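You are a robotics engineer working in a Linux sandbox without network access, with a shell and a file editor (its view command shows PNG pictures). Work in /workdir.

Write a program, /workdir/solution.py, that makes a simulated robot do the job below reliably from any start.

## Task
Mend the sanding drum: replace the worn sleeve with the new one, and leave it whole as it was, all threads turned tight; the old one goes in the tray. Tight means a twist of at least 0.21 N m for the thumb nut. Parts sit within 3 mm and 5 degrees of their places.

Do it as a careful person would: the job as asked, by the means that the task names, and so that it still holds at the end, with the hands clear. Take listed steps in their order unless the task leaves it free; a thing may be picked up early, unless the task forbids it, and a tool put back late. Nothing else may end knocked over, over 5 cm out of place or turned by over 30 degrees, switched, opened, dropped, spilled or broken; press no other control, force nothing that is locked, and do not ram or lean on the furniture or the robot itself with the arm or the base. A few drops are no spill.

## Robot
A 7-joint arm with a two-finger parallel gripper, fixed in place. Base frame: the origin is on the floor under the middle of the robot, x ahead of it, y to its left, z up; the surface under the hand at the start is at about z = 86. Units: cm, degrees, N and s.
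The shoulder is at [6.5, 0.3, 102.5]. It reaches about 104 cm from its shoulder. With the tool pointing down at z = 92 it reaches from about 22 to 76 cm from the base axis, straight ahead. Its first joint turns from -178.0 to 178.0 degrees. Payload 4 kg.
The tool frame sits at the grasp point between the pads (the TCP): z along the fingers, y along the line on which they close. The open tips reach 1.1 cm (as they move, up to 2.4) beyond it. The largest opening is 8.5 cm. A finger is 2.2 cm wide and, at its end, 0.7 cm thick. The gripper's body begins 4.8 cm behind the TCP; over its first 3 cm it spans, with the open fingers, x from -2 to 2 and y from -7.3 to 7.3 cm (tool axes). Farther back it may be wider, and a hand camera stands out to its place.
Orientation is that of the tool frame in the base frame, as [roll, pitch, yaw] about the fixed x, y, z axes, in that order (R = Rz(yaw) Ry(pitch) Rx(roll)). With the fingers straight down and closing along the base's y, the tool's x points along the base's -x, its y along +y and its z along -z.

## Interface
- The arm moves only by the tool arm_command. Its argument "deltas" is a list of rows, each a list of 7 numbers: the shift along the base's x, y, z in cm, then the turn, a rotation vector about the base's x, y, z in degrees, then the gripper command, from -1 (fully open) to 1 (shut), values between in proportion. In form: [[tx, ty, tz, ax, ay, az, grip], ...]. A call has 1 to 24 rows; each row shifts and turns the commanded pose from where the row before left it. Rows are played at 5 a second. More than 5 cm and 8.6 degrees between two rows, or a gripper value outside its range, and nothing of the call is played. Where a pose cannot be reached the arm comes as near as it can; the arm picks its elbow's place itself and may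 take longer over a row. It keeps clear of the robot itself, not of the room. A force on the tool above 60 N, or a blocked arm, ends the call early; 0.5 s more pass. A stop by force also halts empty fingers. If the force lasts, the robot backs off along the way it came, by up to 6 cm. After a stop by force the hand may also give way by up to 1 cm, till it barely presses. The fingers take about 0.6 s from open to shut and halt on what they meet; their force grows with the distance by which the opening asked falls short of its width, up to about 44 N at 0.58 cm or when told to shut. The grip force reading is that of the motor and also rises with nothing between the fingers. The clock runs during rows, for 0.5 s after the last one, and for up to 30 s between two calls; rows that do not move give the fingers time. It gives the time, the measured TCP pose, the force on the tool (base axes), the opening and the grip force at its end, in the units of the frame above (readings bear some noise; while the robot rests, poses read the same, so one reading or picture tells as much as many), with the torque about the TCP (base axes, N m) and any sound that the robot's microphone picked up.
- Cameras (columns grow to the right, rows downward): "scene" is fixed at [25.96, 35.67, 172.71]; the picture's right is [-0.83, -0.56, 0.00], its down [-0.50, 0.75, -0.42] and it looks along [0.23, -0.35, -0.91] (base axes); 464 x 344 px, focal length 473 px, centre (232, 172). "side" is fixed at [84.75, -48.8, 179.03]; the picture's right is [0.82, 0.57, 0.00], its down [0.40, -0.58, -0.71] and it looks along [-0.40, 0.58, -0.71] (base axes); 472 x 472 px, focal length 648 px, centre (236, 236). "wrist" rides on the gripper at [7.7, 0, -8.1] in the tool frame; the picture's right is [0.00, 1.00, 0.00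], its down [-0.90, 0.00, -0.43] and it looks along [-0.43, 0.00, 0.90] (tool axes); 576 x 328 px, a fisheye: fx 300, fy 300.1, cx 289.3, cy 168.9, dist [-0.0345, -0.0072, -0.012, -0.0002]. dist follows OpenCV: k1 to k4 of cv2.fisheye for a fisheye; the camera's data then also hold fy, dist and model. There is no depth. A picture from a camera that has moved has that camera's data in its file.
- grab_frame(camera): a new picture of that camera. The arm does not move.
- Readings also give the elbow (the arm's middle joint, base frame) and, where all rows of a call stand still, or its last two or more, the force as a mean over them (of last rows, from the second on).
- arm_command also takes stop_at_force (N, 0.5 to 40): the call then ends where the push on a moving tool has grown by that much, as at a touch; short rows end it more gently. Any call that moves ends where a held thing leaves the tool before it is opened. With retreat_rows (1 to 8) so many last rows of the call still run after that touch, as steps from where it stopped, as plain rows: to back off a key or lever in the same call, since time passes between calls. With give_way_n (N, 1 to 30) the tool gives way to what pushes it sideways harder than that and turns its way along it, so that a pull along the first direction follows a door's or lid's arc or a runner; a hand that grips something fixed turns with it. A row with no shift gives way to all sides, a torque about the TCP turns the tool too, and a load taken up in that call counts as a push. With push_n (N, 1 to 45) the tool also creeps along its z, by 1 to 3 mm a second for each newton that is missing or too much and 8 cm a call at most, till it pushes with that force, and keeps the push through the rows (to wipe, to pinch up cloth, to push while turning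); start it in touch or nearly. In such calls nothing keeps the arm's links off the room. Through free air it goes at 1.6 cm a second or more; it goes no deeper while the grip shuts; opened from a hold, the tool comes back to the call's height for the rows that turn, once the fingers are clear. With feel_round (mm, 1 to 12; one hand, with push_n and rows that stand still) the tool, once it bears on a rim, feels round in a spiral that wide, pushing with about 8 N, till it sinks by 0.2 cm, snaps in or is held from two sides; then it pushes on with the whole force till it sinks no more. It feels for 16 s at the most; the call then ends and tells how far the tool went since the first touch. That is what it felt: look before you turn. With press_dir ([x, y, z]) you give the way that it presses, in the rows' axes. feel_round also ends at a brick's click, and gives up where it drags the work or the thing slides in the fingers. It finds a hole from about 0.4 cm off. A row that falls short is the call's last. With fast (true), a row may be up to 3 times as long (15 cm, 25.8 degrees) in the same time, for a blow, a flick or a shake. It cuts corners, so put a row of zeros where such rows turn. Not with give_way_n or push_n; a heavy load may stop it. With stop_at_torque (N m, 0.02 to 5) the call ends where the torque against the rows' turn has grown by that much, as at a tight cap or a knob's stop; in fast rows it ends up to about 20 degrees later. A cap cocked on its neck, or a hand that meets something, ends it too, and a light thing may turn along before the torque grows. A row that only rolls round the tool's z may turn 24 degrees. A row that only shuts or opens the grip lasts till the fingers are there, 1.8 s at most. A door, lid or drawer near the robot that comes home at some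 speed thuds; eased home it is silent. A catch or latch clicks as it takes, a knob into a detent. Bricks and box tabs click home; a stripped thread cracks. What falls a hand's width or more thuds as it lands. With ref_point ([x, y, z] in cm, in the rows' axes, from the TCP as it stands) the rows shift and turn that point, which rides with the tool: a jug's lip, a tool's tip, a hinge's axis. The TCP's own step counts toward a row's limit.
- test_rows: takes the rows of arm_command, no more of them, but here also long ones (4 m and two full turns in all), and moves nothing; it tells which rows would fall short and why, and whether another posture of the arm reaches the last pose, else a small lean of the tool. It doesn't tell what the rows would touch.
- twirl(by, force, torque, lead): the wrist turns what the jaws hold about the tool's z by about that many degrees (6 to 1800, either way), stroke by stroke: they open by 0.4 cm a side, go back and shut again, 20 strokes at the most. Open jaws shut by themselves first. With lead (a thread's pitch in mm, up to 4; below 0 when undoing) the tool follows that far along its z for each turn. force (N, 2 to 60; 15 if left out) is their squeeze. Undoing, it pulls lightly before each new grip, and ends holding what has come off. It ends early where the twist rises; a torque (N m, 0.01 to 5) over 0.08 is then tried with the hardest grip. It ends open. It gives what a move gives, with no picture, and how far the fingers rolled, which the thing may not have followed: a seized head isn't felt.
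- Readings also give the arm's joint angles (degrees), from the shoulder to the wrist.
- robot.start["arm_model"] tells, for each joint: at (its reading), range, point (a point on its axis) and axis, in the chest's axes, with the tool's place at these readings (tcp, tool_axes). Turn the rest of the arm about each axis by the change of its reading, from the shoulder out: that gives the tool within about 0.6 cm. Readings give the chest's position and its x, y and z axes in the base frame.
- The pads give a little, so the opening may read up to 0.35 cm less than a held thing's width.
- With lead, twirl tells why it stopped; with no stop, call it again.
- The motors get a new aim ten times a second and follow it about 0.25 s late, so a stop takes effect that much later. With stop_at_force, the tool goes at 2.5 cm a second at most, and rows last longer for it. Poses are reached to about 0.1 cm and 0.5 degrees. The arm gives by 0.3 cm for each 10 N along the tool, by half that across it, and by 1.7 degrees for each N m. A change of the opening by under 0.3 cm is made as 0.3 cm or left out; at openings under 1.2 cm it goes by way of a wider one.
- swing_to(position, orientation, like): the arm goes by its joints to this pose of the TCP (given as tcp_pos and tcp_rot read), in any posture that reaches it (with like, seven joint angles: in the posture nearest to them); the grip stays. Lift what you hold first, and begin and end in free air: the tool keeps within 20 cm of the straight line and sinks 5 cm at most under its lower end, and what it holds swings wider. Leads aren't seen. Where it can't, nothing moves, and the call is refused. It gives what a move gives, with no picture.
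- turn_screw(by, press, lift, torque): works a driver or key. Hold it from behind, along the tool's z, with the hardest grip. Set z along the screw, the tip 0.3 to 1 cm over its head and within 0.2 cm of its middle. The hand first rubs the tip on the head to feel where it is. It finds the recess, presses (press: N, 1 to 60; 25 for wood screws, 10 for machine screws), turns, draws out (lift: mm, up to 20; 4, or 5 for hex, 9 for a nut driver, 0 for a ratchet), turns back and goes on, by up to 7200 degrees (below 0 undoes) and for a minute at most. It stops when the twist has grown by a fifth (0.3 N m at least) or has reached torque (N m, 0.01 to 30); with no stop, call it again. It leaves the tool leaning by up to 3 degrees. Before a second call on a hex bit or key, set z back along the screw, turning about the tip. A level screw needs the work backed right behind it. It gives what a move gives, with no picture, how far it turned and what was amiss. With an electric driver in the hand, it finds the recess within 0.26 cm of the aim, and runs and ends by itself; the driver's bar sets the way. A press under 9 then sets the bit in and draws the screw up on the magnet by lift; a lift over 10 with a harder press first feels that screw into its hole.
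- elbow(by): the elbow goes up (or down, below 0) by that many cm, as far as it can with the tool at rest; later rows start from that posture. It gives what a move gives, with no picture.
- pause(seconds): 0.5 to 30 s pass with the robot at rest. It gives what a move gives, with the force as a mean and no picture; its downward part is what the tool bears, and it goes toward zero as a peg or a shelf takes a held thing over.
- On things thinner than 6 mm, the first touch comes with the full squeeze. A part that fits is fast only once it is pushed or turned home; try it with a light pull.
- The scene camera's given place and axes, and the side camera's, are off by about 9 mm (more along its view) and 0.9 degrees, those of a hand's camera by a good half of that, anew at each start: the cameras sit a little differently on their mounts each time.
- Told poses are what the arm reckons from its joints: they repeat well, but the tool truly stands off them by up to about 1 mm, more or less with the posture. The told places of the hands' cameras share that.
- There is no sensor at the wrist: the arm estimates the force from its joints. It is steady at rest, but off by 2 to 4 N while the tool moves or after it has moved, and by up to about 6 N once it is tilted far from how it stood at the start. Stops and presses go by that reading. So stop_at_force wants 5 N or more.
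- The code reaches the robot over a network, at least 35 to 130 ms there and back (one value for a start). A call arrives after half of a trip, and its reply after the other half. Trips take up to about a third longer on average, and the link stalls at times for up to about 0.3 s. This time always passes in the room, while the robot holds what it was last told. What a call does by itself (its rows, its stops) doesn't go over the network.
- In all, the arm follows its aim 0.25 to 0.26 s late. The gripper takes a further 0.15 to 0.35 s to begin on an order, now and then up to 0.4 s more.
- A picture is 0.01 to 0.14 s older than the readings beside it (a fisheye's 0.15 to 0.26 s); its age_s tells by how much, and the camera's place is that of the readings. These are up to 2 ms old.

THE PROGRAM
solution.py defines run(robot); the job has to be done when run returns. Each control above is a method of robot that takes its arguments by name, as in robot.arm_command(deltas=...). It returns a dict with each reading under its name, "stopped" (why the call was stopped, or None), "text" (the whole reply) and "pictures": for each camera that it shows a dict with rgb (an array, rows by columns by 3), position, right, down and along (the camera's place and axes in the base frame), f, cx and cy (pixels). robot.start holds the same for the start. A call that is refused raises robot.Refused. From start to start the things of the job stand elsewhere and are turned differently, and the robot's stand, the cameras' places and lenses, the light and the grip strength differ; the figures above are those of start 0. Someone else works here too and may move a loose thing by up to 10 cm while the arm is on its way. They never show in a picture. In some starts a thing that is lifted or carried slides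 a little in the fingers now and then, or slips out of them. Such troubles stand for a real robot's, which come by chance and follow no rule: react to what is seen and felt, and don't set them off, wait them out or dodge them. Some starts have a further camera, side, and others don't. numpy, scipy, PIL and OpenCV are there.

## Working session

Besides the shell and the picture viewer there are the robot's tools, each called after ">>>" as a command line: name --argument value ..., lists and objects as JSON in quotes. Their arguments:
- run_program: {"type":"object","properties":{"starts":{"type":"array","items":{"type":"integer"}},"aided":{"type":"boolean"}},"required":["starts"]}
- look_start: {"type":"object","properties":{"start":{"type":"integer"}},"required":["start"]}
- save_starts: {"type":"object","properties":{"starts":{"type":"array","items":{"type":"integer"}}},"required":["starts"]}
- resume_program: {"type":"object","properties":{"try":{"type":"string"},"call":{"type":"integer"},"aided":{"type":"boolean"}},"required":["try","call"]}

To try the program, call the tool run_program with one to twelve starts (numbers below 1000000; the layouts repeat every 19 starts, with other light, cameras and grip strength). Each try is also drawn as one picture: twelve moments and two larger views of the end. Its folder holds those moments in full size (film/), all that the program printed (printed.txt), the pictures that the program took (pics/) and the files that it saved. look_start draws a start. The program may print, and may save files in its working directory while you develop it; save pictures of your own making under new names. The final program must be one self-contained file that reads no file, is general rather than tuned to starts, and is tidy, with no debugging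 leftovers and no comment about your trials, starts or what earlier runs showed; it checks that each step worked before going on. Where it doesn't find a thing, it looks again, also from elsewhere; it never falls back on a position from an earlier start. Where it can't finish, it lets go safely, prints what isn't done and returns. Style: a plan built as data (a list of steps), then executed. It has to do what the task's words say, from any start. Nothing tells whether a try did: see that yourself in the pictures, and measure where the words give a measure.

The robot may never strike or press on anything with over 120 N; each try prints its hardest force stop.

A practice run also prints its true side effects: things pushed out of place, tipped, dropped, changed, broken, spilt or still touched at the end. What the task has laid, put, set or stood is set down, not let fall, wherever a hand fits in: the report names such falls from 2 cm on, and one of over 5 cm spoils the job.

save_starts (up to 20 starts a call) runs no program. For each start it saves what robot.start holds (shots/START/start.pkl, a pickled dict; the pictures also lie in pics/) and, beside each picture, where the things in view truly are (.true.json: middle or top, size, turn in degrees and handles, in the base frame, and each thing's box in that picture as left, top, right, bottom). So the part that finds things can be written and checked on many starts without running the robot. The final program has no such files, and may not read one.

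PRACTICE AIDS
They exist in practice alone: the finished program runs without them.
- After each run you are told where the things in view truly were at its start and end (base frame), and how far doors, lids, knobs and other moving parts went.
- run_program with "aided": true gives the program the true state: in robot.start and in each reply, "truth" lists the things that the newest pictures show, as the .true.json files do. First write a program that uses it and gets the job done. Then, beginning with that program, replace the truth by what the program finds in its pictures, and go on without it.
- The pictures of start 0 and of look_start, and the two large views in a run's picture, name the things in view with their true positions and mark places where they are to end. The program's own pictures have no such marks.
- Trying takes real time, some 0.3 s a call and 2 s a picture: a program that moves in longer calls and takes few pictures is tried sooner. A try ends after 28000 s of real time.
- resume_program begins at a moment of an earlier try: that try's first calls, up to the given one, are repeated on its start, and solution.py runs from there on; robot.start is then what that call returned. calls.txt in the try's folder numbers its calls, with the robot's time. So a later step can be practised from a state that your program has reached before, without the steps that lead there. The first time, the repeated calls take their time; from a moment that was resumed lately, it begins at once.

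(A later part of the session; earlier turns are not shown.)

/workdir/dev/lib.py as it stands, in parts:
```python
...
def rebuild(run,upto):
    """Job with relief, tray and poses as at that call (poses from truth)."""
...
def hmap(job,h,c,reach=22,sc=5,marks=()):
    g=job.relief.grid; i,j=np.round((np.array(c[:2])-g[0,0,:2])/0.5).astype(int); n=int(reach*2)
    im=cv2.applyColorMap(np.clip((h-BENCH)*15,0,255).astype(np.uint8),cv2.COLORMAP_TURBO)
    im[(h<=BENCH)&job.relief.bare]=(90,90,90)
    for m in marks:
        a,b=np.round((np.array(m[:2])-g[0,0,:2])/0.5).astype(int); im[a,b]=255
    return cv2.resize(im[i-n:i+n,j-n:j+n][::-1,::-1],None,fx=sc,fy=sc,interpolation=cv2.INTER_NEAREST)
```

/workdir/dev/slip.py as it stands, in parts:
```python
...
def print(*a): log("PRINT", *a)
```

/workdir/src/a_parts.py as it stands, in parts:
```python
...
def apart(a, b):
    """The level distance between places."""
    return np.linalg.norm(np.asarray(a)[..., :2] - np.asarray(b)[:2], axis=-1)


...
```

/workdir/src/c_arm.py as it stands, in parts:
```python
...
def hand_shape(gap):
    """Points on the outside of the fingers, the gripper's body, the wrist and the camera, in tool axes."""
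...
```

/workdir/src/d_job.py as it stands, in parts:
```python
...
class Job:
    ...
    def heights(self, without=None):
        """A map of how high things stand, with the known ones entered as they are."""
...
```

```bash
cd /workdir && sed -n 420,800p src/d_job.py
```

```text
    # -- taking things

    def reach_round(self, part, pose):
        """Brings the open fingers down round a part that is on the drum."""
        arm = self.arm
        above = pose.foot[2] + part.height + tip_reach(part.width) + 0.5
        arm.go_exactly(np.array([*self.axis, max(above, SPINDLE_TOP + 2.8)]), arm.azimuth(self.axis), 0)
        if arm.lower(grip_place(part, pose, 0, 0)[2], pace=0.4):
            raise Trouble(f"the fingers do not get round the {part.name}")

    def grip_nut(self, foot, turned):
        """Takes a new grip on the nut, whose foot is at this height, with the wrist turned that far."""
        arm = self.arm
        arm.fingers(NUT.width + 1.1)
        stopped = arm.roll(arm.azimuth(self.axis) + turned, grip_place(NUT, upright(self.axis, foot), 0, 0))
        if stopped:
            raise Trouble(f"the hand does not turn ({stopped})")
        self.pinch(NUT)

    def stroke(self, sense, pull=0.0, **options):
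        """Turns the gripped nut, off the spindle (sense 1) or onto it (-1), following its thread."""
        arm = self.arm
        return arm.roll(arm.azimuth(self.axis) + sense * STROKE / 2, arm.aim[0] + (sense * LEAD + pull) * UP, **options)

    def comes_free(self):
        """Pulls lightly at the gripped nut, and gives whether it came along."""
        arm = self.arm
        start = arm.place
        arm.move(arm.aim[0] + 1.2 * UP, pace=0.25, stop_at_force=10)
        return arm.place[2] > start[2] + 0.4

    def unscrew(self, pose):
        arm, foot = self.arm, pose.foot[2]
        self.reach_round(NUT, pose)
        for _ in range(STROKES):
            self.grip_nut(foot, -STROKE / 2)
            self.stroke(1, pull=0.15)
            foot = min(foot + LEAD, THREAD_START)
            if foot > THREAD_START - 0.15 and self.comes_free():
                arm.rise(arm.place[2] + 1, pace=0.5)
                gripped = upright(arm.place, arm.place[2] - NUT.tips - tip_reach(NUT.width))
                self.carry(NUT, fit(arm.look(), NUT, gripped, [UP]))
                return
        raise Trouble("the thumb nut does not come off")

    def pull_off(self, part, pose):
        """Draws a part up off the spindle, with a little turning where it drags."""
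        arm = self.arm
        self.reach_round(part, pose)
        self.close_on(part, pose)
        free, heading = arm.aim[0] + (SPINDLE_TOP + 0.8 - pose.foot[2]) * UP, arm.heading
        for turn in (0, 12, -12, 12, -12, 12):
            stopped = arm.move(free, heading + turn, pace=0.4, stop_at_force=20)
            if not stopped or not arm.grips:
                return
        arm.lower(grip_place(part, pose, 0, 0)[2], force=10)
        self.let_go()
        raise Trouble(f"the {part.name} did not come off the spindle")

    def pick_up(self, part, pose):
        arm = self.arm
        place, heading, lean, pose = self.best_grip(part, pose)
        log("grip", place, heading, lean, pose.tilt)
        arm.fingers(self.opening(part))
        self.travel(place + 6 * UP, heading, lean)
        if part in self.fallen:
            self.tried.append((pose.foot, heading))
        if arm.lower(place[2], pace=0.4):
            if arm.place[2] > place[2] + 0.6 or part not in self.fallen:
                raise Trouble(f"the fingers do not get round the {part.name}")
            arm.go(arm.aim[0] + 0.15 * UP)
        if part not in self.fallen:
            seen = spot(arm.look(), part, pose.foot[2], pose.foot, 1.0)
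            if not seen or apart(seen[1].foot, pose.foot) > 0.4:
                raise Trouble(f"the {part.name} is no longer where it was")
            pose = seen[1]
        self.close_on(part, pose)
        arm.rise(arm.place[2] + 1.5, pace=0.7)

    def fetch(self, part):
        """Gets the part into the hand, from wherever it is."""
        if self.held is None:
            pose = self.locate(part)
            if not self.on_drum(part):
                self.pick_up(part, pose)
            elif part is NUT:
                self.unscrew(pose)
            else:
                self.pull_off(part, pose)
        self.check_hold()

    def take(self, part):
        """Gets the part squarely into the hand; till it is, it is stood on a free spot and taken anew."""
        for _ in range(6):
            self.fetch(part)
            if self.held_squarely():
                return
            self.set_down(self.free_spots(part))
        raise Trouble(f"the {part.name} does not come to lie squarely in the hand")

    # -- putting things down

    def free_spots(self, part):
        """Bare stretches of bench with room for the part, as (cost, place)."""
        arm, grid, heights = self.arm, self.relief.grid, self.heights()
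        to_drum, to_arm = apart(grid, self.axis), apart(grid, arm.shoulder)
        clear = ndimage.distance_transform_edt(self.relief.bare & (heights <= BENCH)) * Relief.STEP
        brink = ndimage.binary_opening(self.wary(heights) > BENCH + 8, np.ones((18, 18)))  # or anything big and tall
        to_brink = ndimage.distance_transform_edt(~brink) * Relief.STEP
        plumb = max(r for r in range(30, 90) if arm.gets_down_to(np.array([r, 0, BENCH]) + arm.shoulder * [1, 1, 0], -UP))
        awkward = (0.12 * abs(to_drum - 12) + 0.25 * np.maximum(abs(to_arm - 48) - 8, 0) + 4 * (to_arm > plumb)
                   - 0.3 * np.minimum(to_brink, 10))

        def costs(radius):
            return np.where((clear > radius + 1) & (to_drum > 9), awkward - np.minimum(clear - radius, 4.5), np.inf)

        def cheapest(cost):
            return grid[np.unravel_index(cost.argmin(), cost.shape)]

        if part is not PLATE and self.on_drum(PLATE) and self.on_drum(WORN):
            clear = np.minimum(clear, apart(grid, cheapest(costs(PLATE.radius))) - PLATE.radius)
        cost, spots = costs(part.radius), []
        while np.isfinite(cost.min()) and len(spots) < 40:
            spots.append((cost.min(), cheapest(cost)))
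            cost[apart(grid, spots[-1][1]) < 2.5] = np.inf
        return spots

    def standing_place(self, spot, heading, lean):
        """The TCP's place when the held part, or else the hand, touches the floor at `spot`; and the part's gap."""
        turn = attitude(heading, lean)
        pose = Pose(turn.apply(self.in_hand.foot), turn.apply(self.in_hand.axis))
        shape = hand_shape(self.arm.gap)
        hand = np.min(turn.apply(shape)[:, 2] - 0.5 * (shape[:, 2] < 0))
        part = self.held.lowest(pose)
        return spot - [*self.held.middle(pose)[:2], min(part, hand)], max(part - hand, 0)

    def set_down(self, spots):
        """Stands the held part on the best of these spots, by touch, as upright as the hand can lean."""
        arm, part = self.arm, self.held
        needed = self.upright_lean()
        leans = [needed] if -4 <= needed < 40 else sorted(LEANS, key=lambda lean: abs(lean - needed))[:3]
        options = []
        for lean in leans:
            offset, gap = self.standing_place(np.zeros(3), 0, lean)
            for cost, spot in spots if gap < 1.5 else []:
                for heading in arm.azimuth(spot) + HEADINGS:
                    place = spot + Rotation.from_euler("z", heading, degrees=True).apply(offset)
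                    options.append((cost + 0.15 * abs(lean - needed) + gap, place, heading, lean, spot))
        place, heading, lean, spot = self.roomiest(part, arm.gap + PLAY, options)
        log("spot", spot, heading, lean, needed)
        self.travel(place + 4 * UP, heading, lean)
        self.check_hold()
        if len(leans) == 1:
            lean = np.clip(self.upright_lean(), lean - 10, lean + 10)
        place, _ = self.standing_place(spot, heading, lean)
        doubt = 2.0 if part in self.fallen else 0.7
        arm.go(place + (doubt + 0.5) * UP, heading, lean, pace=1.0)
        if not arm.lower(place[2] - doubt - 0.5, force=6, pace=0.25) or arm.place[2] > place[2] + doubt:
            raise Trouble(f"the {part.name} did not come to rest")
        self.let_go()
        self.fallen.discard(part)
        self.poses[part] = upright(part.middle(self.poses[part]), spot[2])
        arm.rise(arm.place[2] + 6, pace=1.0)

    def set_aside(self, part):
        if self.held is None:
            self.overview(self.by_drum(-11, 0))
        self.fetch(part)
        self.set_down(self.free_spots(part))
        self.locate(part)

    def in_tray(self, part):
        self.find_tray()
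        if self.held or self.on_drum(part):
            return False
        seen = spot(self.arm.view, part, TRAY_FLOOR, self.tray.middle, 4, part.rests)
        log("in tray", seen and seen[0])
        if seen and self.tray.depth(part.middle(seen[1])) > part.radius - 0.5:
            self.poses[part] = seen[1]
            self.lost.discard(part)
            return True
        return False

    def put_in_tray(self, part):
        if not self.in_tray(part):
            self.take(part)
            self.set_down([(0, np.array([*self.tray.middle, TRAY_FLOOR]))])
            if not self.in_tray(part):
                raise Trouble(f"the {part.name} is not in the tray")

    # -- putting it together

    def hold_over_spindle(self, heading, z):
        """Holds the part upright over the spindle with its foot at z."""
        arm = self.arm
        lean = self.upright_lean()
        if abs(lean - arm.lean) < 2:
            lean = arm.lean
        arm.go_exactly(np.array([*self.axis, z]) - attitude(heading, lean).apply(self.in_hand.foot), heading, lean)

    def thread_on(self, part, heading):
        """Lowers the held part onto the spindle till it bears."""
        arm = self.arm
        mouth = DRUM_TOP if part.bore > 1 else SPINDLE_TOP
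        self.travel(np.array([*self.axis, TRAVEL]), heading, arm.lean)
        self.check_hold()
        for feel in (False, False, True, True):
            for _ in range(3):
                if not self.held_squarely():
                    raise Trouble(f"the {part.name} has turned in the fingers")
                self.hold_over_spindle(heading, mouth + 0.7)
                pose = self.check_hold()
                if apart(pose.foot, self.axis) < 0.09 and abs(pose.pitch(heading)) < 2.5:
                    break
            hang = self.carried().foot[2] - arm.place[2]
            arm.lower(part.seat - 0.5 - hang, force=7, pace=0.25)
            log("threaded", part.name, arm.place[2] + hang)
            if feel and arm.place[2] + hang > mouth - 0.18:
                arm.play([[0] * 6] * 3, push_n=8, feel_round=3, press_dir=[0, 0, -1])
                arm.lower(part.seat - 0.5 - hang, force=7, pace=0.25)
                log("felt", arm.place[2] + hang)
            if arm.place[2] + hang < mouth - (0.18 if part is NUT else 0.8):
                return
            pose = self.check_hold()
            ray = unit(pose.foot - arm.view.eye)
            self.carry(part, Pose(pose.foot + ray * (mouth - pose.foot[2]) / ray[2], pose.axis))
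            log("borne", self.carried().foot)
            arm.rise(arm.place[2] + 0.8, pace=0.5)
        raise Trouble(f"the {part.name} does not go onto the spindle")

    def put_on(self, part):
        arm = self.arm
        self.take(part)
        self.thread_on(part, arm.azimuth(self.axis))
        if self.carried().foot[2] > part.seat + 0.2:
            arm.lower(arm.place[2] + part.seat - 0.5 - self.carried().foot[2], force=18, pace=0.2)
        self.let_go()
        pose = self.look_on_drum(part)
        if pose is None or pose.foot[2] > part.seat:
            raise Trouble(f"the {part.name} is not seated")
        self.poses[part] = pose

    def start_nut(self):
        """Sets the nut on the spindle and gives it its first turn."""
        self.take(NUT)
        self.thread_on(NUT, self.arm.azimuth(self.axis) + STROKE / 2)
        self.stroke(-1, push_n=6)
        if self.comes_free():
            raise Trouble("the thread of the thumb nut has not caught")
        self.let_go()
        self.poses[NUT] = upright(self.axis, THREAD_START - LEAD)

    def run_down(self, foot):
        """Spins the nut down its thread till the twist rises or it must have come home."""
        for _ in range(STROKES):
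            self.grip_nut(max(foot, NUT.seat), STROKE / 2)
            foot -= LEAD
            if self.stroke(-1, stop_at_torque=TWIST) or foot < NUT.seat - 4 * LEAD:
                break
        self.arm.fingers(NUT.width + PLAY)

    def resists(self):
        """Turns the seated nut slowly with a new grip, and gives whether the twist rose as it should."""
        arm = self.arm
        self.grip_nut(NUT.seat, 30)
        stopped = arm.roll(arm.azimuth(self.axis) - 30, step=3, stop_at_torque=TWIST)
        arm.fingers(NUT.width + PLAY)
        return "torque" in (stopped or "")

    def tighten(self):
        """Turns the nut till it is seen on its seat and twice running is felt to be tight."""
        for _ in range(4):
            pose = self.look_on_drum(NUT)
            if pose is None:
                self.start_nut()
                continue
            self.poses[NUT] = pose
            self.reach_round(NUT, pose)
            if pose.foot[2] == NUT.seat and self.resists() and self.resists():
                return
            self.run_down(pose.foot[2])
        raise Trouble("the thumb nut is not screwed home")

    # -- ending

    def stand_clear(self):
        self.overview(self.axis)

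    def put_down_here(self):
        if self.held:
            self.arm.lower(BENCH, force=6)
            self.let_go()

    def park(self):
        if self.held:
            self.set_down(self.free_spots(self.held))

    def lift_hand(self):
        self.arm.rise(TRAVEL)


# The plan: what each step is to bring about, the method that does it, and the part it is done to.
PLAN = [
    ("find the drum", Job.find_drum),
    ("find the tray and the new sleeve", Job.survey),
    ("take off the thumb nut", Job.set_aside, NUT),
    ("take off the blue collar", Job.set_aside, COLLAR),
    ("take off the pressure plate", Job.set_aside, PLATE),
    ("put the worn sleeve in the tray", Job.put_in_tray, WORN),
    ("put on the new sleeve", Job.put_on, NEW),
    ("put back the pressure plate", Job.put_on, PLATE),
    ("put back the blue collar", Job.put_on, COLLAR),
    ("start the thumb nut on its thread", Job.start_nut),
    ("turn the thumb nut tight", Job.tighten),
    ("see that the worn sleeve is still in the tray", Job.put_in_tray, WORN),
    ("stand clear", Job.stand_clear),
]
# What is done instead of the rest of the plan when a step cannot be finished.
RETREAT = [
    ("set down what is held", Job.park),
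    ("let go where it is borne", Job.put_down_here),
    ("lift the hand clear", Job.lift_hand),
]
ATTEMPTS = 6


def attempt(job, robot, aim, step, *parts):
    """Tries a step till it works; gives whether it did."""
    for _ in range(ATTEMPTS):
        try:
            job.take_stock()
            step(job, *parts)
            return True
        except (Trouble, robot.Refused) as trouble:
            print(f"{aim}: {trouble}")
    return False


def run(robot):
    job = Job(robot)
    for index, step in enumerate(PLAN):
        if not attempt(job, robot, *step):
            for last_step in RETREAT:
                attempt(job, robot, *last_step)
            print("Not done: " + "; ".join(aim for aim, *_ in PLAN[index:]))
            return
    print("The drum is mended.")
```

```bash
cd /workdir && cat src/b_vision.py; cat dev/slip.py dev/hooks.py
```

```text
# ---------------------------------------------------------------------------------------- seeing

# Ranges of hue, saturation and log brightness, each taken against the grey of the bench.
COLOURS = {
    "red": ((-20, 32), (0.25, 9), (-9, 9)),
    "brass": ((57, 115), (0.1, 9), (-9, 9)),
    "yellow": ((66, 100), (0.27, 9), (-1.2, 9)),
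    "blue": ((200, 270), (0.14, 9), (-9, 9)),
    "brown": ((30, 90), (0.08, 0.6), (-9, -0.45)),
    "steel": ((-60, 300), (0, 0.22), (-1.3, 9)),
}
GLOSSY = ("brass", "steel")  # these may also glare white


class View:
    """One picture of the hand's fisheye camera; `mount` corrects its told place and axes."""

    def __init__(self, picture, mount):
        self.picture = picture
        self.rgb = picture["rgb"].astype(np.float32)
        self.focal = np.array([picture["f"], picture.get("fy", picture["f"])])
        self.middle = np.array([picture["cx"], picture["cy"]])
        self.lens = [*np.asarray(picture["dist"])[::-1], 1.0]
        self.remount(mount)
        smooth = cv2.GaussianBlur(self.rgb, (0, 0), 0.8)
        self.log = np.log(smooth + 8)
        dx, dy = (cv2.Sobel(self.log, cv2.CV_32F, *d, scale=1 / 8) for d in ((1, 0), (0, 1)))
        self.slope = np.sqrt((dx * dx + dy * dy).mean(2))
        twice = ((dx + 1j * dy) ** 2).mean(2) / (self.slope ** 2 + 0.012 ** 2)
        self.grain = np.dstack([twice.real, twice.imag]).astype(np.float32)
        tint = self.log[..., [0, 2]] - self.log[..., [1]]
        grey = (np.linalg.norm(tint, axis=2) < 0.3) & (smooth.min(2) > 90)
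        if grey.sum() < 500:
            grey = smooth.min(2) >= np.median(smooth.min(2))
        self.tint = tint - np.median(tint[grey], axis=0)
        self.light = self.log[..., 1] - np.median(self.log[..., 1][grey])
        self.masks = {}

    def remount(self, mount):
        told = np.column_stack([self.picture[k] for k in ("right", "down", "along")])
        self.eye = np.asarray(self.picture["position"]) + told @ mount[:3]
        self.axes = told @ Rotation.from_rotvec(mount[3:], degrees=True).as_matrix()

    def project(self, points):
        q = (points - self.eye) @ self.axes
        off = np.hypot(q[..., 0], q[..., 1]) + 1e-9
        angle = np.minimum(np.arctan2(off, q[..., 2]), 1.25)
        bent = angle * np.polyval(self.lens, angle * angle)
        return q[..., :2] * (bent / off)[..., None] * self.focal + self.middle

    def ground(self, pixels, z):
        """Where the rays of these pixels meet the level z."""
        m = (np.asarray(pixels, float) - self.middle) / self.focal
        angles = np.linspace(0, 1.25, 500)
        angle = np.interp(np.linalg.norm(m, axis=-1), angles * np.polyval(self.lens, angles ** 2), angles)
        ray = np.concatenate([unit(m) * np.sin(angle)[..., None], np.cos(angle)[..., None]], -1) @ self.axes.T
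        return self.eye + ray * ((z - self.eye[2]) / np.minimum(ray[..., 2], -0.05))[..., None]

    def inside(self, pixels):
        size = np.array(self.rgb.shape[1::-1])
        lit = np.linalg.norm((pixels - self.middle) / self.focal, axis=-1) < 0.92
        return lit & np.all((pixels > 2) & (pixels < size - 3), axis=-1)

    def read(self, image, pixels, smooth=cv2.INTER_LINEAR):
        """The image's values at these pixels, zero outside it."""
        flat = pixels.reshape(-1, 2).astype(np.float32)
        rows = np.resize(flat, (len(flat) // 1000 + 1, 1000, 2))
        values = cv2.remap(np.asarray(image, np.float32), rows, None, smooth)
        return values.reshape(-1, *image.shape[2:])[:len(flat)].reshape(pixels.shape[:-1] + image.shape[2:])

    def shows(self, colour):
        """Which pixels have this colour, with the light's cast taken out."""
        if colour not in self.masks:
            red, blue = self.tint[..., 0], self.tint[..., 1]
            measures = (np.degrees(np.arctan2(-blue, red)) + 60) % 360 - 60, np.hypot(red, blue), self.light
            mask = np.all([(m >= low) & (m <= high) for m, (low, high) in zip(measures, COLOURS[colour])], axis=0)
            if colour in GLOSSY:
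                mask |= (self.rgb.min(2) > 200) & (self.light > 0.12)
            self.masks[colour] = mask.astype(np.float32)
        return self.masks[colour]


def circle(pose, radius, level, count):
    """Points round a part's axis, with the outward direction at each."""
    first = unit(np.cross(pose.axis, [0.0, 1.0, 0.0] if abs(pose.axis[2]) > 0.5 else UP))
    turn = np.linspace(0, 2 * np.pi, count, endpoint=False)[:, None]
    out = np.cos(turn) * first + np.sin(turn) * np.cross(pose.axis, first)
    return pose.foot + level * pose.axis + radius * out, out


def hidden(part, pose, points, eye):
    """Which points the part itself hides from the eye."""
    path = points[:, None] - pose.foot + np.arange(0.08, 2 * part.radius + part.height / 2, 0.1)[:, None] * unit(eye - points)[:, None]
    level = path @ pose.axis
    off = np.linalg.norm(path - level[..., None] * pose.axis, axis=2)
    return np.any([(off < r - 0.02) & (off > part.bore + 0.02) & (level > low + 0.02) & (level < high - 0.02)
                   for r, low, high in part.tiers], axis=(0, 2))


def outline(part, pose, eye):
    """The part's edges as seen from the eye: points, and the direction of the edge at each."""
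    facing = (eye - pose.foot) @ pose.axis > part.height / 2
    rims = [(r, level) for r, low, high in part.tiers for level in (low, high)]
    points, along = [], []
    for radius, level in rims + [(part.bore, part.height if facing else 0.0)]:
        rim, out = circle(pose, radius, level, 60 if radius > 0.5 else 40)
        if part.bore < radius < part.radius and abs(unit(eye - pose.foot) @ pose.axis) > 0.7:
            shows = (out * (eye - rim)).sum(1) > 0  # a boss's far edge is lost against the face behind it
            rim, out = rim[shows], out[shows]
        points.append(rim)
        along.append(np.cross(pose.axis, out))
    sideways = eye - pose.foot - ((eye - pose.foot) @ pose.axis) * pose.axis
    for radius, low, high in part.tiers:
        cos = radius / np.linalg.norm(sideways)
        if cos < 0.8 and high - low > 1:
            levels = np.arange(low + 0.3, high - 0.2, 0.25)[:, None]
            for sin in np.array([-1, 1]) * np.sqrt(1 - cos * cos):
                out = cos * unit(sideways) + sin * np.cross(pose.axis, unit(sideways))
                points.append(pose.foot + radius * out + levels * pose.axis)
                along.append(np.tile(pose.axis, (len(levels), 1)))
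    points, along = np.vstack(points), np.vstack(along)
    seen = ~hidden(part, pose, points, eye)
    return points[seen], along[seen]


def across(view, points, along):
    """The points' pixels, and the direction across the edge at each."""
    pixels = view.project(points)
    run = unit(view.project(points + 0.02 * along) - pixels)
    return pixels, run[..., ::-1] * [1, -1]


def edge_match(view, pixels, normals):
    """For each pixel: 1 where the picture has an edge that runs as expected, about 0 on plain ground."""
    twice = np.stack([normals[..., 0] ** 2 - normals[..., 1] ** 2, 2 * normals[..., 0] * normals[..., 1]], -1)
    return (view.read(view.grain, pixels) * twice).sum(-1)


def trace(view, points, along, reach):
    """Looks across each expected edge for the real one. Gives which were found, where, and the normals."""
    pixels, normals = across(view, points, along)
    steps = np.arange(-reach - 1.5, reach + 1.6, 0.25)
    lines = view.read(view.rgb, pixels[:, None] + steps[:, None] * normals[:, None], cv2.INTER_CUBIC)
    rise = np.linalg.norm(ndimage.gaussian_filter1d(lines, 3, axis=1, order=1, mode="nearest"), axis=2)
    before, here, after = rise[:, :-2], rise[:, 1:-1], rise[:, 2:]
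    steps = steps[1:-1]
    crests = here * (here > before) * (here >= after) * (abs(steps) <= reach) * np.exp(-1.5 * (steps / reach) ** 2)
    best = (np.arange(len(pixels)), crests.argmax(1))
    bend = np.minimum(before[best] - 2 * here[best] + after[best], -1e-9)
    shift = steps[best[1]] + 0.125 * (before[best] - after[best]) / bend
    found = (crests[best] > 0.4) & view.inside(pixels)
    return found, (pixels + shift[:, None] * normals)[found], normals[found]


def fit(view, part, pose, shifts, turns=(), reaches=(4, 2.5, 1.5, 1.5)):
    """Moves the pose along `shifts` and about `turns` till the part's edges lie on the picture's."""
    shifts, turns = np.reshape(shifts, (-1, 3)), np.reshape(turns, (-1, 3))
    for reach in reaches:
        points, along = outline(part, pose, view.eye)
        found, pixels, normals = trace(view, points, along, reach)
        if found.sum() < 15:
            break
        pivot = pose.foot + part.height * pose.axis

        def moved(x, these):
            return Rotation.from_rotvec(x[len(shifts):] @ turns).apply(these - pivot) + pivot + x[:len(shifts)] @ shifts

        def misfit(x):
            return np.append(((view.project(moved(x, points[found])) - pixels) * normals).sum(1), 0.5 * x)

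        x = least_squares(misfit, np.zeros(len(shifts) + len(turns)), loss="cauchy", f_scale=reach / 4).x
        foot, top = moved(x, np.array([pose.foot, pose.foot + pose.axis]))
        pose = Pose(foot, top - foot)
    return pose


def skin(part, pose, eye, hollow):
    """Points on the part's surface that the eye sees."""
    rings = [(r, low + share * (high - low)) for r, low, high in part.tiers for share in (0.3, 0.7)]
    if part.bore < 1:
        rings += [(r, level) for outer, *levels in part.tiers for r in (0.65, outer - 0.2) for level in levels]
    elif hollow:
        rings += [(part.bore, level) for _, level in rings]
    points = np.vstack([circle(pose, r, level, 24)[0] for r, level in rings])
    return points[~hidden(part, pose, points, eye)]


def edge_likeness(view, part, pose, hollow=True):
    """How well the picture's edges agree with the part in this pose: up to 1."""
    points, along = outline(part, pose, view.eye)
    pixels, normals = across(view, points, along)
    if len(pixels) < 20 or view.inside(pixels).mean() < 0.8:
        return 0.0
    match = edge_match(view, pixels, normals)
    off = np.linalg.norm(np.cross(points - pose.foot, pose.axis), axis=1)
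    outer = match[off > part.bore + 0.01].mean()
    radii = [r for r, _, _ in part.tiers]
    if abs(pose.axis[2]) > 0.9 and (hollow or part.bore > 1):
        radii.append(part.bore)
    rims = [match[on].mean() for on in (abs(off - r) < 0.01 for r in radii) if on.sum() > 20]
    return (outer + min(outer, *rims)) / 2 if rims else outer


def likeness(view, part, pose, hollow=True):
    """The likeness of its edges, but 0 if the colour is wrong."""
    coloured = view.shows(part.colour)
    surface = skin(part, pose, view.eye, hollow)
    if len(surface) < 10 or view.read(coloured, view.project(surface)).mean() < 0.55:
        return 0.0
    facing = Pose(part.middle(pose), unit(view.eye - pose.foot))
    around = circle(facing, np.hypot(part.radius, part.height / 2) + 0.3, 0, 36)[0]
    if part is COLLAR and view.read(coloured, view.project(around)).mean() > 0.6:
        return 0.0
    return edge_likeness(view, part, pose, hollow)


def level_grid(centre, reach, step, z):
    line = np.arange(-reach, reach + step / 2, step)
    x, y = np.meshgrid(centre[0] + line, centre[1] + line, indexing="ij")
    return np.dstack([x, y, np.full_like(x, z)])


def peaks(score, grid, least, count):
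    """The places of the highest peaks of a score on a grid."""
    cells = np.argwhere((score == ndimage.maximum_filter(score, 9)) & (score > least))
    return [grid[i, j, :2] for i, j in sorted(cells, key=lambda cell: -score[tuple(cell)])[:count]]


def ring_places(view, rings, centre, reach, count):
    """The places near `centre` that look most like level circles (radius, z) about one upright axis."""
    step = 0.1
    total = 0
    for radius, z in rings:
        border = round(radius / step) + 3
        grid = level_grid(centre, round(reach / step) * step + border * step, step, z)
        flat = cv2.GaussianBlur(view.read(view.log, view.project(grid)), (0, 0), 0.7)
        dx, dy = (cv2.Sobel(flat, cv2.CV_32F, *d, scale=1 / 8) for d in ((1, 0), (0, 1)))
        twice = ((dx + 1j * dy) ** 2).mean(2) / ((dx * dx + dy * dy).mean(2) + 0.015 ** 2)
        offsets = np.arange(-border, border + 1)
        spoke = offsets[None, :] + 1j * offsets[:, None]
        weight = np.exp(-0.5 * ((abs(spoke) - radius / step) / 0.8) ** 2)
        kernel = weight / weight.sum() * np.exp(2j * np.angle(spoke))
        score = cv2.filter2D(twice.real, -1, kernel.real) + cv2.filter2D(twice.imag, -1, kernel.imag)
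        inner = np.s_[border:-border, border:-border]
        total = total + score[inner] * view.inside(view.project(grid[inner]))
    return peaks(total, grid[inner], 0.15 * len(rings), count)


def patch_places(view, part, floor, centre, reach, count):
    """The places near `centre` where a patch of the part's colour and size stands out."""
    step, size = 0.2, np.sqrt(part.radius * (part.radius + 2 * part.height / np.pi) / 2)
    grid = level_grid(centre, reach + 3 * size, step, floor + min(part.radius, part.height))
    pixels = view.project(grid)
    flat = view.read(view.shows(part.colour), pixels) * view.inside(pixels)
    score = ndimage.gaussian_filter(flat, 0.6 * size / step) - ndimage.gaussian_filter(flat, 1.6 * size / step)
    return peaks(score * (apart(grid, centre) < reach + size), grid, 0.25, count)


def tilted_near(view, part, xy, floor, tilt):
    """The two poses at this tilt near xy whose edges agree best with the picture, as (match, pose)."""
    shifts = level_grid((0, 0), 0.35 * part.radius, 0.07 * part.radius, 0).reshape(-1, 1, 3)
    found = []
    for heading in range(0, 180 if part.plain and tilt == 90 else 360, 15):
        pose = part.resting(xy, floor, tilt, heading)
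        points, along = outline(part, pose, view.eye)
        pixels, normals = across(view, points[::2], along[::2])
        steps = view.project(pose.foot + shifts) - view.project(pose.foot)
        scores = edge_match(view, pixels + steps, normals).mean(1)
        found.append((scores.max(), Pose(pose.foot + shifts[scores.argmax(), 0], pose.axis)))
    return sorted(found, key=lambda f: -f[0])[:2]


def rests_near(view, part, floor, centre, reach, tilts):
    """The poses on this floor near `centre` that are most like the part at these tilts, as (score, pose)."""
    count = 6 if reach > 3 else 2
    radius, low, high = max(part.tiers)
    flat = []
    for tilt in {0, 180} & set(tilts):
        rings = [(radius, floor + (part.height - low if tilt else high)), (part.bore, floor + part.height)]
        flat += [part.resting(xy, floor, tilt) for xy in ring_places(view, rings, centre, reach, count)]
    tilted = []
    for tilt in set(tilts) - {0, 180}:
        if part.colour == "steel":
            places = [part.middle(pose) for pose in flat if pose.stands][:count // 2]
        else:
            places = patch_places(view, part, floor, centre, reach, count // 2)
        tilted += [found for xy in places for found in tilted_near(view, part, xy, floor, tilt)]
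    tilted = [pose for _, pose in sorted(tilted, key=lambda f: -f[0])[:2 * count]]
    poses = [fit(view, part, start, LEVEL, reaches=(2.5, 1.5, 1.5)) for start in flat]
    poses += [fit(view, part, start, LEVEL, [UP]) for start in tilted]
    return [(likeness(view, part, pose) - 0.04 * (5 < pose.tilt < 175), pose) for pose in poses]


def likeliest(found, least):
    return max((f for f in found if f[0] > least), key=lambda f: f[0], default=None)


def spot(view, part, floor, centre, reach, tilts=(0,)):
    """The part resting on this floor near `centre` at one of these tilts, as (score, pose), or None."""
    return likeliest(rests_near(view, part, floor, centre, reach, tilts), 0.4)


def propped_near(view, part, centre, reach):
    """The poses near `centre` that are most like the part leaning on or lying on top of something."""
    starts = rests_near(view, part, BENCH, centre, reach, part.rests + part.leans)
    for floor in (BENCH + 1.4, BLOCK_TOP):
        starts += rests_near(view, part, floor, centre, reach, {0, 180} & set(part.rests))
    found = []
    for _, start in sorted(starts, key=lambda f: -f[0])[:6]:
        pose = fit(view, part, start, np.eye(3), circle(start, 1, 0, 4)[1][:2])
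        if BENCH - 0.05 * np.linalg.norm(view.eye - pose.foot) < part.lowest(pose) < BLOCK_TOP + 1.5:
            found.append((likeness(view, part, pose) - 0.08, pose))
    return found


def calibrate(views, poses):
    """From views of the seated nut all round: the camera's true mounting, and the drum's axis."""
    top = NUT.seat + NUT.height
    rims = []
    for view, pose in zip(views, poses):
        for index, radius in enumerate((NUT.radius, NUT.bore)):
            points, out = circle(pose, radius, NUT.height, 60)
            rims.append((view, index, trace(view, points, np.cross(UP, out), 2.5)[1]))

    def misfit(x):
        for view in views:
            view.remount(x[:6])
        gaps = [np.linalg.norm(view.ground(pixels, top)[:, :2] - x[6:8], axis=1) - x[8 + index]
                for view, index, pixels in rims]
        return np.concatenate([*gaps, 0.1 * x[:6]])

    guess = [0] * 6 + [*np.mean([pose.foot[:2] for pose in poses], axis=0), NUT.radius, NUT.bore]
    x = least_squares(misfit, guess, loss="soft_l1", f_scale=0.03).x
    return x[:6], x[6:8], np.median(abs(misfit(x)))


def bare_bench(view, centre):
    """Which pixels show bare bench: plain grey ground that is joined to the ground round `centre`."""
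    plain = (ndimage.maximum_filter(view.slope, 3) < 0.035) & (np.linalg.norm(view.tint, axis=2) < 0.17)
    plain = (plain & (view.light > -1.0)).astype(np.uint8)
    drum = np.vstack([circle(upright(centre, z), PLATE.radius + 0.4, 0, 24)[0] for z in (BENCH, DRUM_TOP + 1.5)])
    cv2.fillConvexPoly(plain, cv2.convexHull(view.project(drum).astype(np.int32)), 0)
    patches, count = ndimage.label(plain)
    ring = view.project(np.vstack([circle(upright(centre, BENCH), r, 0, 90)[0] for r in (8, 10, 12, 14)]))
    hits = view.read(patches, ring[view.inside(ring)], cv2.INTER_NEAREST).astype(int)
    keep = np.bincount(hits, minlength=count + 1) >= 12
    keep[0] = False
    return ndimage.binary_dilation(keep[patches], iterations=2)


class Relief:
    """The most that anything on the bench can be high: a ray that reaches bare bench passed through air."""
    STEP, REACH = 0.5, 42.0
    LEVELS = np.array([0, 0.8, 1.6, 2.4, 3.2, 4, 5, 6, 7, 8, 10, 12, 14, 17])

    def __init__(self, centre):
        self.centre = np.array(centre[:2])
        self.grid = level_grid(centre, self.REACH, self.STEP, BENCH)
        self.air = np.zeros((len(self.LEVELS), *self.grid.shape[:2]), bool)
        self.bare = self.air[0]  # where the newest picture shows bare bench

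    def add(self, view):
        bare = bare_bench(view, self.centre)
        layers = (view.project(self.grid + level * UP) for level in self.LEVELS)
        air = np.array([view.inside(pixels) & (view.read(bare, pixels) > 0.99) for pixels in layers])
        self.air, self.bare = self.air | air, air[0]

    def was_bare(self, xy, radius):
        """Whether most of the bench round xy has been seen bare at some time."""
        near = self.air[0][apart(self.grid, xy) < radius]
        return 2 * near.sum() > near.size

    def heights(self):
        """Things stand on the bench, so each ends under the lowest air above its place."""
        return BENCH + np.where(self.air.any(0), self.LEVELS[self.air.argmax(0)], self.LEVELS[-1])

    def overhung(self):
        """Where something may hang over the bench, since no ray has passed through the air up there."""
        return (np.maximum.accumulate(self.air) & ~self.air)[(self.LEVELS > 7) & (self.LEVELS < 15)].any(0)


def spot_tray(view, centre, reach):
    """The yellow tray near `centre`, or None."""
    step = 0.15
    grid = level_grid(centre, reach + TRAY_SIDE, step, TRAY_RIM - 0.3)
    pixels = view.project(grid)
    yellow = (view.read(view.shows("yellow"), pixels) > 0.5) & view.inside(pixels)
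    patches, count = ndimage.label(ndimage.binary_opening(ndimage.binary_closing(yellow, iterations=1)))
    for label in np.flatnonzero(np.bincount(patches.ravel())[1:] * step ** 2 > 25) + 1:
        cells = np.argwhere(patches == label).astype(np.float32)
        middle, sides, heading = cv2.minAreaRect(cells)
        filled = cv2.contourArea(cv2.convexHull(cells)) / (sides[0] * sides[1])
        if filled > 0.88 and np.all(abs(np.array(sides) * step - TRAY_SIDE - 0.3) < 1.2):
            return Tray(grid[0, 0, :2] + np.array(middle) * step, heading)
    return None



LIMIT = 2600
_play = Arm.play
_state = dict(rng=None, job=None, n=0, armed=None)
_init = Job.__init__
def _jinit(self, robot):
    _init(self, robot); _state["job"] = self
    _state["rng"] = np.random.default_rng(int(abs(np.sum(robot.start["tcp_pos"])) * 100 + robot.start["pictures"]["wrist"]["rgb"][::7, ::7].sum()) + SEED)
Job.__init__ = _jinit
def _slip_play(self, rows, **options):
    job, rng = _state["job"], _state["rng"]
    rows = np.array(rows, float)
    long = np.linalg.norm(rows[:, :3].sum(0)) > 5
    if job and job.held and long and job.held not in job.fallen and _state["n"] < DROPS and job.held.name in WHICH and rng.random() < CHANCE:
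        moving = int((np.abs(rows).sum(1) > 0).sum()); k = int(rng.integers(1, moving + 1))
        end = self.aim[0] + rows[:k, :3].sum(0)
        if end[2] > BENCH + 7 and (apart(end, job.axis) > 1.5 or end[2] > TRAVEL - 1):
            _state["n"] += 1
            head = rows[:k].copy(); tilt = rng.uniform(2, 8) * bearing(rng.uniform(0, 360))
            stopped = _play(self, np.vstack([head, [[0, 0, 0, *tilt]]]), **options)
            if stopped: return stopped
            gap = self.asked_gap; self.asked_gap = self.gap + 0.8
            drift = rows[k - 1, :3] * [0.5, 0.5, 0]
            _play(self, [[*drift, 0, 0, 0]] * 3); self.fingers(gap)
            log("DROP", job.held.name, self.place - [*job.axis, BENCH])
            return "the held thing left the tool"
    return _play(self, rows, **options)
Arm.play = _slip_play
SEED, DROPS, CHANCE = 0, 4, 0.16
WHICH = [p.name for p in (NUT, COLLAR, PLATE, WORN, NEW)]
def print(*a): log("PRINT", *a)


# ---- development only
import builtins, traceback, os
np.set_printoptions(suppress=True, precision=2, linewidth=200)
_f = None
LIMIT = 1100
def log(*a):
    global _f
    if _f is None: _f = open("log.txt", "w")
    builtins.print(*[round(float(x), 2) if isinstance(x, (float, np.floating)) else x for x in a], file=_f, flush=True)
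def print(*a):
    log("PRINT", *a); builtins.print(*[str(x)[:150] for x in a])
class _Proxy:
    def __init__(s, r): s.r = r; s.start = r.start; s.Refused = r.Refused; s.n = 0; s.t = 0
    def __getattr__(s, name):
        def call(**kw):
            s.n += 1
            if s.t > LIMIT: raise SystemError("dev time limit")
            rep = getattr(s.r, name)(**kw)
            if name == "grab_frame":
                T = [f"{t['name'][:3]} {t['centre']} {t['tilt']}" + (f" y{t['yaw']:.0f}" if t['name'][0]=='t' or t['tilt']>20 else "") for t in rep.get("truth") or [] if t["name"] in [p.name for p in (NUT, COLLAR, PLATE, WORN, NEW)]]
                log(f"  #{s.n} pic", *T)
            elif "tcp_pos" in rep:
                s.t = rep["t"]
                extra = rep["text"].split("chest axes")[1].split("\n", 1)[1:] or [""]
                log(f"  #{s.n}", name[:5], {k: v for k, v in kw.items() if k not in ("deltas", "like", "position", "orientation")} or "", "t", rep["t"], rep["tcp_pos"], rep["tcp_rot"], "F", rep["wrist_force"], "Tz", rep["ft_torque"][2], "gap", rep["finger_gap"], rep["gripper_force"], "j3/7", rep["joint angles"][2], rep["joint angles"][6], "el", rep["elbow"][2], ("OOR " if "out of reach" in rep["text"] else "") + extra[0].replace("\n", " | ").replace("the force on the tool changed by as much as was asked; the commanded pose now lies on the row's line, as far along as the tool got", "FORCE")[:260])
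            return rep
        return call
def _trace(name):
    f = getattr(Job, name)
    def g(self, *a, **k):
        log(">", name, *[getattr(x, "name", "") for x in a], "wall", int(os.times()[4]) % 100000)
        r = f(self, *a, **k)
        if name == "find_drum": log("mount", self.arm.mount.round(4).tolist(), "axis", self.axis.round(3).tolist())
        return r
    setattr(Job, name, g); return f, g
_m = dict(_trace(n) for n, v in list(vars(Job).items()) if callable(v) and n in ("find_drum", "survey", "set_aside", "put_in_tray", "put_on", "start_nut", "tighten", "locate", "run_down", "pick_up", "pull_off", "unscrew", "set_down", "thread_on", "stand_up", "turn_over", "give_up"))
PLAN = [(a, _m.get(s, s), *p) for a, s, *p in PLAN]
_run = run
def run(robot):
    try: _run(_Proxy(robot))
    except Exception:
        log(traceback.format_exc()); raise
```

```bash
cd /workdir && ls; ls -d tries/* runs/* 2>/dev/null | tail -15; cat dev/ev.sh dev/lg.sh dev/lib.py
```

```text
build.sh
dev
old
pics
runs
shots
solution.py
src
start0
runs/016_start1
runs/016_start2
runs/016_start3
runs/016_start4
runs/016_start5
runs/017_start1
runs/017_start13
runs/017_start15
runs/017_start16
runs/017_start17
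runs/017_start2
runs/017_start3
runs/017_start4
runs/017_start5
runs/017_start8
#!/bin/bash
for d in /workdir/runs/$1_start${2:-*}; do echo "=== ${d##*/}"; awk '{ if (match($0,/^  #[0-9]+/)) n=substr($0,4,RLENGTH-3)+0; if ($0 ~ /^(DROP|RESULT|PRINT)/) print n": "$0 }' $d/log.txt | sed 's/; the commanded pose is now the measured one//; s/PRINT //; s/: the arm did not arrive (/: (/' | grep -v ": (the held thing left the tool)" | cut -c1-130 | uniq -f1 -c | sed 's/^ *1 //; s/^ *//' | head -${3:-16}; done
#!/bin/bash
# lg.sh run from to [width]
d=$(ls -d /workdir/runs/$1* | head -1)
awk -v a=$2 -v b=$3 '{ if (match($0,/^  #[0-9]+/)) n=substr($0,4,RLENGTH-3)+0; if (n>=a && n<=b) print }' $d/log.txt | sed -e "s/'stop_at_force'/saf/; s/'force': 30, //; s/, 'lead': -\?1.25//; s/arm_c //; s/stopped in row/row/" | cut -c1-${4:-200}
import sys,pickle,glob,time,json,re,os
exec(open('/workdir/src/a_parts.py').read()+open('/workdir/src/b_vision.py').read()+open('/workdir/src/c_arm.py').read()+open('/workdir/src/d_job.py').read())
np.set_printoptions(suppress=True,precision=2,linewidth=160)
def picmap(run):
    d=glob.glob(f'/workdir/runs/{run}*')[0]
    g=[int(l.split()[0]) for l in open(d+'/calls.txt') if 'grab_frame' in l]
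    f=sorted(glob.glob(d+'/pics/*_wrist.png'),key=lambda p:int(os.path.basename(p).split('_')[0]))[1:]
    return dict(zip(g[len(g)-len(f):],f))
def mount_of(run):
    d=glob.glob(f'/workdir/runs/{run}*')[0]
    for l in open(d+'/log.txt'):
        if l.startswith('mount'):
            a,b=re.findall(r'\[.*?\]',l); return np.array(eval(a)),np.array(eval(b))
    return np.zeros(6),None
def P(run,n,mount=None):
    f=picmap(run)[n]; c=json.load(open(f[:-3]+'json')); c['rgb']=cv2.imread(f)[:,:,::-1].copy()
    return View(c,mount_of(run)[0] if mount is None else mount)
def L(f,m=np.zeros(6)):
    d=pickle.load(open(f,'rb')); v=View(d['cam'],m); v.truth={t['name']:t for t in d['truth']}; return v
def draw(v,items=(),sc=2,box=None,label=''):
    im=cv2.resize(v.picture['rgb'][:,:,::-1],None,fx=sc,fy=sc,interpolation=cv2.INTER_CUBIC)
    for part,pose in items:
        for p in v.project(outline(part,pose,v.eye)[0]):
            cv2.circle(im,(int((p[0]+.5)*sc),int((p[1]+.5)*sc)),1,(0,255,0),-1)
    if box: im=im[int(box[2]*sc):int(box[3]*sc),int(box[0]*sc):int(box[1]*sc)].copy()
    cv2.putText(im,str(label),(4,14),0,0.5,(0,255,255),1)
    return im
def sheet(ims,cols):
    ims=list(ims)
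    while len(ims)%cols: ims.append(ims[0]*0)
    cv2.imwrite('/workdir/dev/t.png',np.vstack([np.hstack(ims[i:i+cols]) for i in range(0,len(ims),cols)]))
def truths(run):
    d=glob.glob(f'/workdir/runs/{run}*')[0]; out={}
    for l in open(d+'/log.txt'):
        m=re.match(r'  #(\d+) pic (.*)',l)
        if m: out[int(m[1])]={k:(np.array(eval(c)),int(t)) for k,c,t in re.findall(r'(\w+) (\[.*?\]) (\d+)',m[2])}
    return out
KEY={'thu':NUT,'blu':COLLAR,'pre':PLATE,'wor':WORN,'new':NEW}
def log(*a): print(*a)
class _R: pass
def rebuild(run,upto):
    """Job with relief, tray and poses as at that call (poses from truth)."""
    r=_R(); r.start=pickle.load(open(glob.glob('/workdir/shots/1/start.pkl')[0],'rb'))
    job=Job(r); job.arm.mount,job.axis=mount_of(run); job.relief=Relief(job.axis); T=truths(run)
    for n in picmap(run):
        if n<=upto:
            v=P(run,n)
            if n<24 or abs(v.axes[2,2])>0.995 and v.eye[2]>112:
                job.relief.add(v)
                if n>18 and job.tray is None: job.tray=spot_tray(v,v.eye[:2],26)
            for k,(c,t) in T.get(n,{}).items(): job.poses[KEY[k]]=upright(c,c[2]-KEY[k].height/2)
    return job
def hmap(job,h,c,reach=22,sc=5,marks=()):
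    g=job.relief.grid; i,j=np.round((np.array(c[:2])-g[0,0,:2])/0.5).astype(int); n=int(reach*2)
    im=cv2.applyColorMap(np.clip((h-BENCH)*15,0,255).astype(np.uint8),cv2.COLORMAP_TURBO)
    im[(h<=BENCH)&job.relief.bare]=(90,90,90)
    for m in marks:
        a,b=np.round((np.array(m[:2])-g[0,0,:2])/0.5).astype(int); im[a,b]=255
    return cv2.resize(im[i-n:i+n,j-n:j+n][::-1,::-1],None,fx=sc,fy=sc,interpolation=cv2.INTER_NEAREST)
```

```bash
cd /workdir && grep -n -E "^spot|did not arrive|^DROP" runs/017_start8/log.txt | cut -c1-220 | tail -14; n=$(grep -n "^spot" runs/017_start8/log.txt | tail -1 | cut -d: -f1); sed -n "$n,\$p" runs/017_start8/log.txt | cut -c1-250 | head -24; ls runs/017_start8/film; grep mount runs/017_start8/log.txt
```

```text
667:spot [62.04  1.98 86.  ] -72.96 55 144.66
671:PRINT start the thumb nut on its thread: the arm did not arrive (stopped in row 3: the force on the tool passed its limit at 67 N (the readings are from after the stop); the commanded pose is now the measured one)
673:spot [62.04  1.98 86.  ] -72.96 55 144.65
677:PRINT set down what is held: the arm did not arrive (it fell short)
679:spot [62.04  1.98 86.  ] -72.96 55 144.6
683:PRINT set down what is held: the arm did not arrive (it fell short)
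685:spot [62.04  1.98 86.  ] -72.96 55 144.65
689:PRINT set down what is held: the arm did not arrive (it fell short)
691:spot [62.04  1.98 86.  ] -72.96 55 144.62
695:PRINT set down what is held: the arm did not arrive (stopped in row 4: the force on the tool passed its limit at 62 N (the readings are from after the stop); the commanded pose is now the measured one)
697:spot [62.04  1.98 86.  ] -72.96 55 144.63
701:PRINT set down what is held: the arm did not arrive (it fell short)
703:spot [62.04  1.98 86.  ] -72.96 55 144.62
707:PRINT set down what is held: the arm did not arrive (it fell short)
spot [62.04  1.98 86.  ] -72.96 55 144.62
  #501 arm_c  t 1355.4 [61.75, 3.43, 92.29] [-176.9, -53.9, -75.8] F [-4.6, -5.1, 14.5] Tz 0.33 gap 3.04 25.6 j3/7 16.4 -125.0 el 130.3 stops so far: 2, the hardest at 67 N
  #502 arm_c  t 1357.0 [61.58, 3.36, 92.75] [178.7, -55.5, -72.5] F [-2.5, -4.1, 14.0] Tz -0.05 gap 3.04 25.2 j3/7 16.4 -122.6 el 129.7 stops so far: 2, the hardest at 67 N
  #503 arm_c  t 1358.3 [61.74, 3.47, 92.26] [-176.6, -53.8, -76.1] F [-5.4, -6.5, 32.1] Tz 0.27 gap 3.04 25.3 j3/7 16.6 -125.2 el 130.28 stops so far: 2, the hardest at 67 N
PRINT set down what is held: the arm did not arrive (it fell short)
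  #504 arm_c {'stop_at_force': 6} t 1359.5 [61.89, 3.53, 92.25] [-174.9, -53.2, -77.3] F [-1.4, -1.4, 2.1] Tz 0.05 gap 3.04 25.8 j3/7 17.0 -125.9 el 130.58 stops so far: 2, the hardest at 67 N | stopped in row 3: FORCE
  #505 arm_c {'stop_at_force': 6} t 1360.9 [61.91, 3.54, 92.2] [-174.2, -53.0, -77.8] F [-2.1, -1.8, 0.5] Tz 0.09 gap 3.04 25.9 j3/7 17.1 -126.2 el 130.7 stops so far: 2, the hardest at 67 N | stopped in row 4: FORCE
  #506 arm_c  t 1362.9 [61.91, 3.47, 92.18] [-173.9, -52.7, -78.1] F [-1.0, -2.3, 0.0] Tz 0.01 gap 4.67 0.0 j3/7 17.1 -126.4 el 130.79 stops so far: 2, the hardest at 67 N
  #507 arm_c  t 1365.3 [61.84, 3.54, 105.11] [-175.0, -53.5, -77.7] F [0.5, 2.5, -0.7] Tz -0.04 gap 4.67 0.0 j3/7 17.8 -112.6 el 135.21 stops so far: 2, the hardest at 67 N
PRINT Not done: start the thumb nut on its thread; turn the thumb nut tight; see that the worn sleeve is still in the tray; stand clear
00_0s.png
01_38s.png
02_86s.png
03_128s.png
04_184s.png
05_288s.png
06_475s.png
07_686s.png
08_850s.png
09_996s.png
10_1226s.png
11_1365s.png
mount [0.1517, 0.115, -0.5047, 0.1944, 0.0212, -0.0049] axis [67.542, 12.981]
```

```bash
cd /workdir && ls runs/017_start8 runs/017_start8/pics | tail -12; cd dev && python3 - <<'E'
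from lib import *
job=rebuild('017_start8',500)
h=job.heights()
place=np.array([61.75,3.43,92.29]); R=Rotation.from_euler('xyz',[-176.9,-53.9,-75.8],degrees=True)
pts=place+R.apply(hand_shape(3.04))
d=apart(pts,job.axis)
for i in np.argsort(d)[:8]: print(hand_shape(3.04)[i],pts[i],d[i])
print('drum in tool axes', [R.inv().apply(np.array([*job.axis,z])-place) for z in (89,92,95,98.4)])
im=hmap(job,h,job.axis,marks=pts,sc=7)
cv2.imwrite('t.png',im)
E
```

```text
471_wrist.json
471_wrist.png
473_wrist.json
473_wrist.png
475_wrist.json
475_wrist.png
482_wrist.json
482_wrist.png
485_wrist.json
485_wrist.png
505_wrist.json
505_wrist.png
[-2.  -5.5 -4.8] [65.52  9.84 93.67] 3.7303912375861947
[-0.  -4.  -7.8] [63.63 10.58 97.01] 4.594770355889161
[ 0.  -4.  -7.8] [63.63 10.58 97.01] 4.594770355889161
[  0.   -4.  -10.8] [62.88 12.88 98.77] 4.667488667202924
[ -0.   -4.  -10.8] [62.88 12.88 98.77] 4.667488667202924
[-4.  -3.5 -7.8] [62.57 12.72 93.76] 4.979195610990647
[ -0.   -4.7 -13.8] [ 62.79  15.39 100.56] 5.324079761777396
[  0.   -4.7 -13.8] [ 62.79  15.39 100.56] 5.324079761777396
drum in tool axes [array([-7.28, -8.18, -3.96]), array([-4.85, -8.28, -5.72]), array([-2.43, -8.38, -7.49]), array([ 0.32, -8.48, -9.49])]
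```

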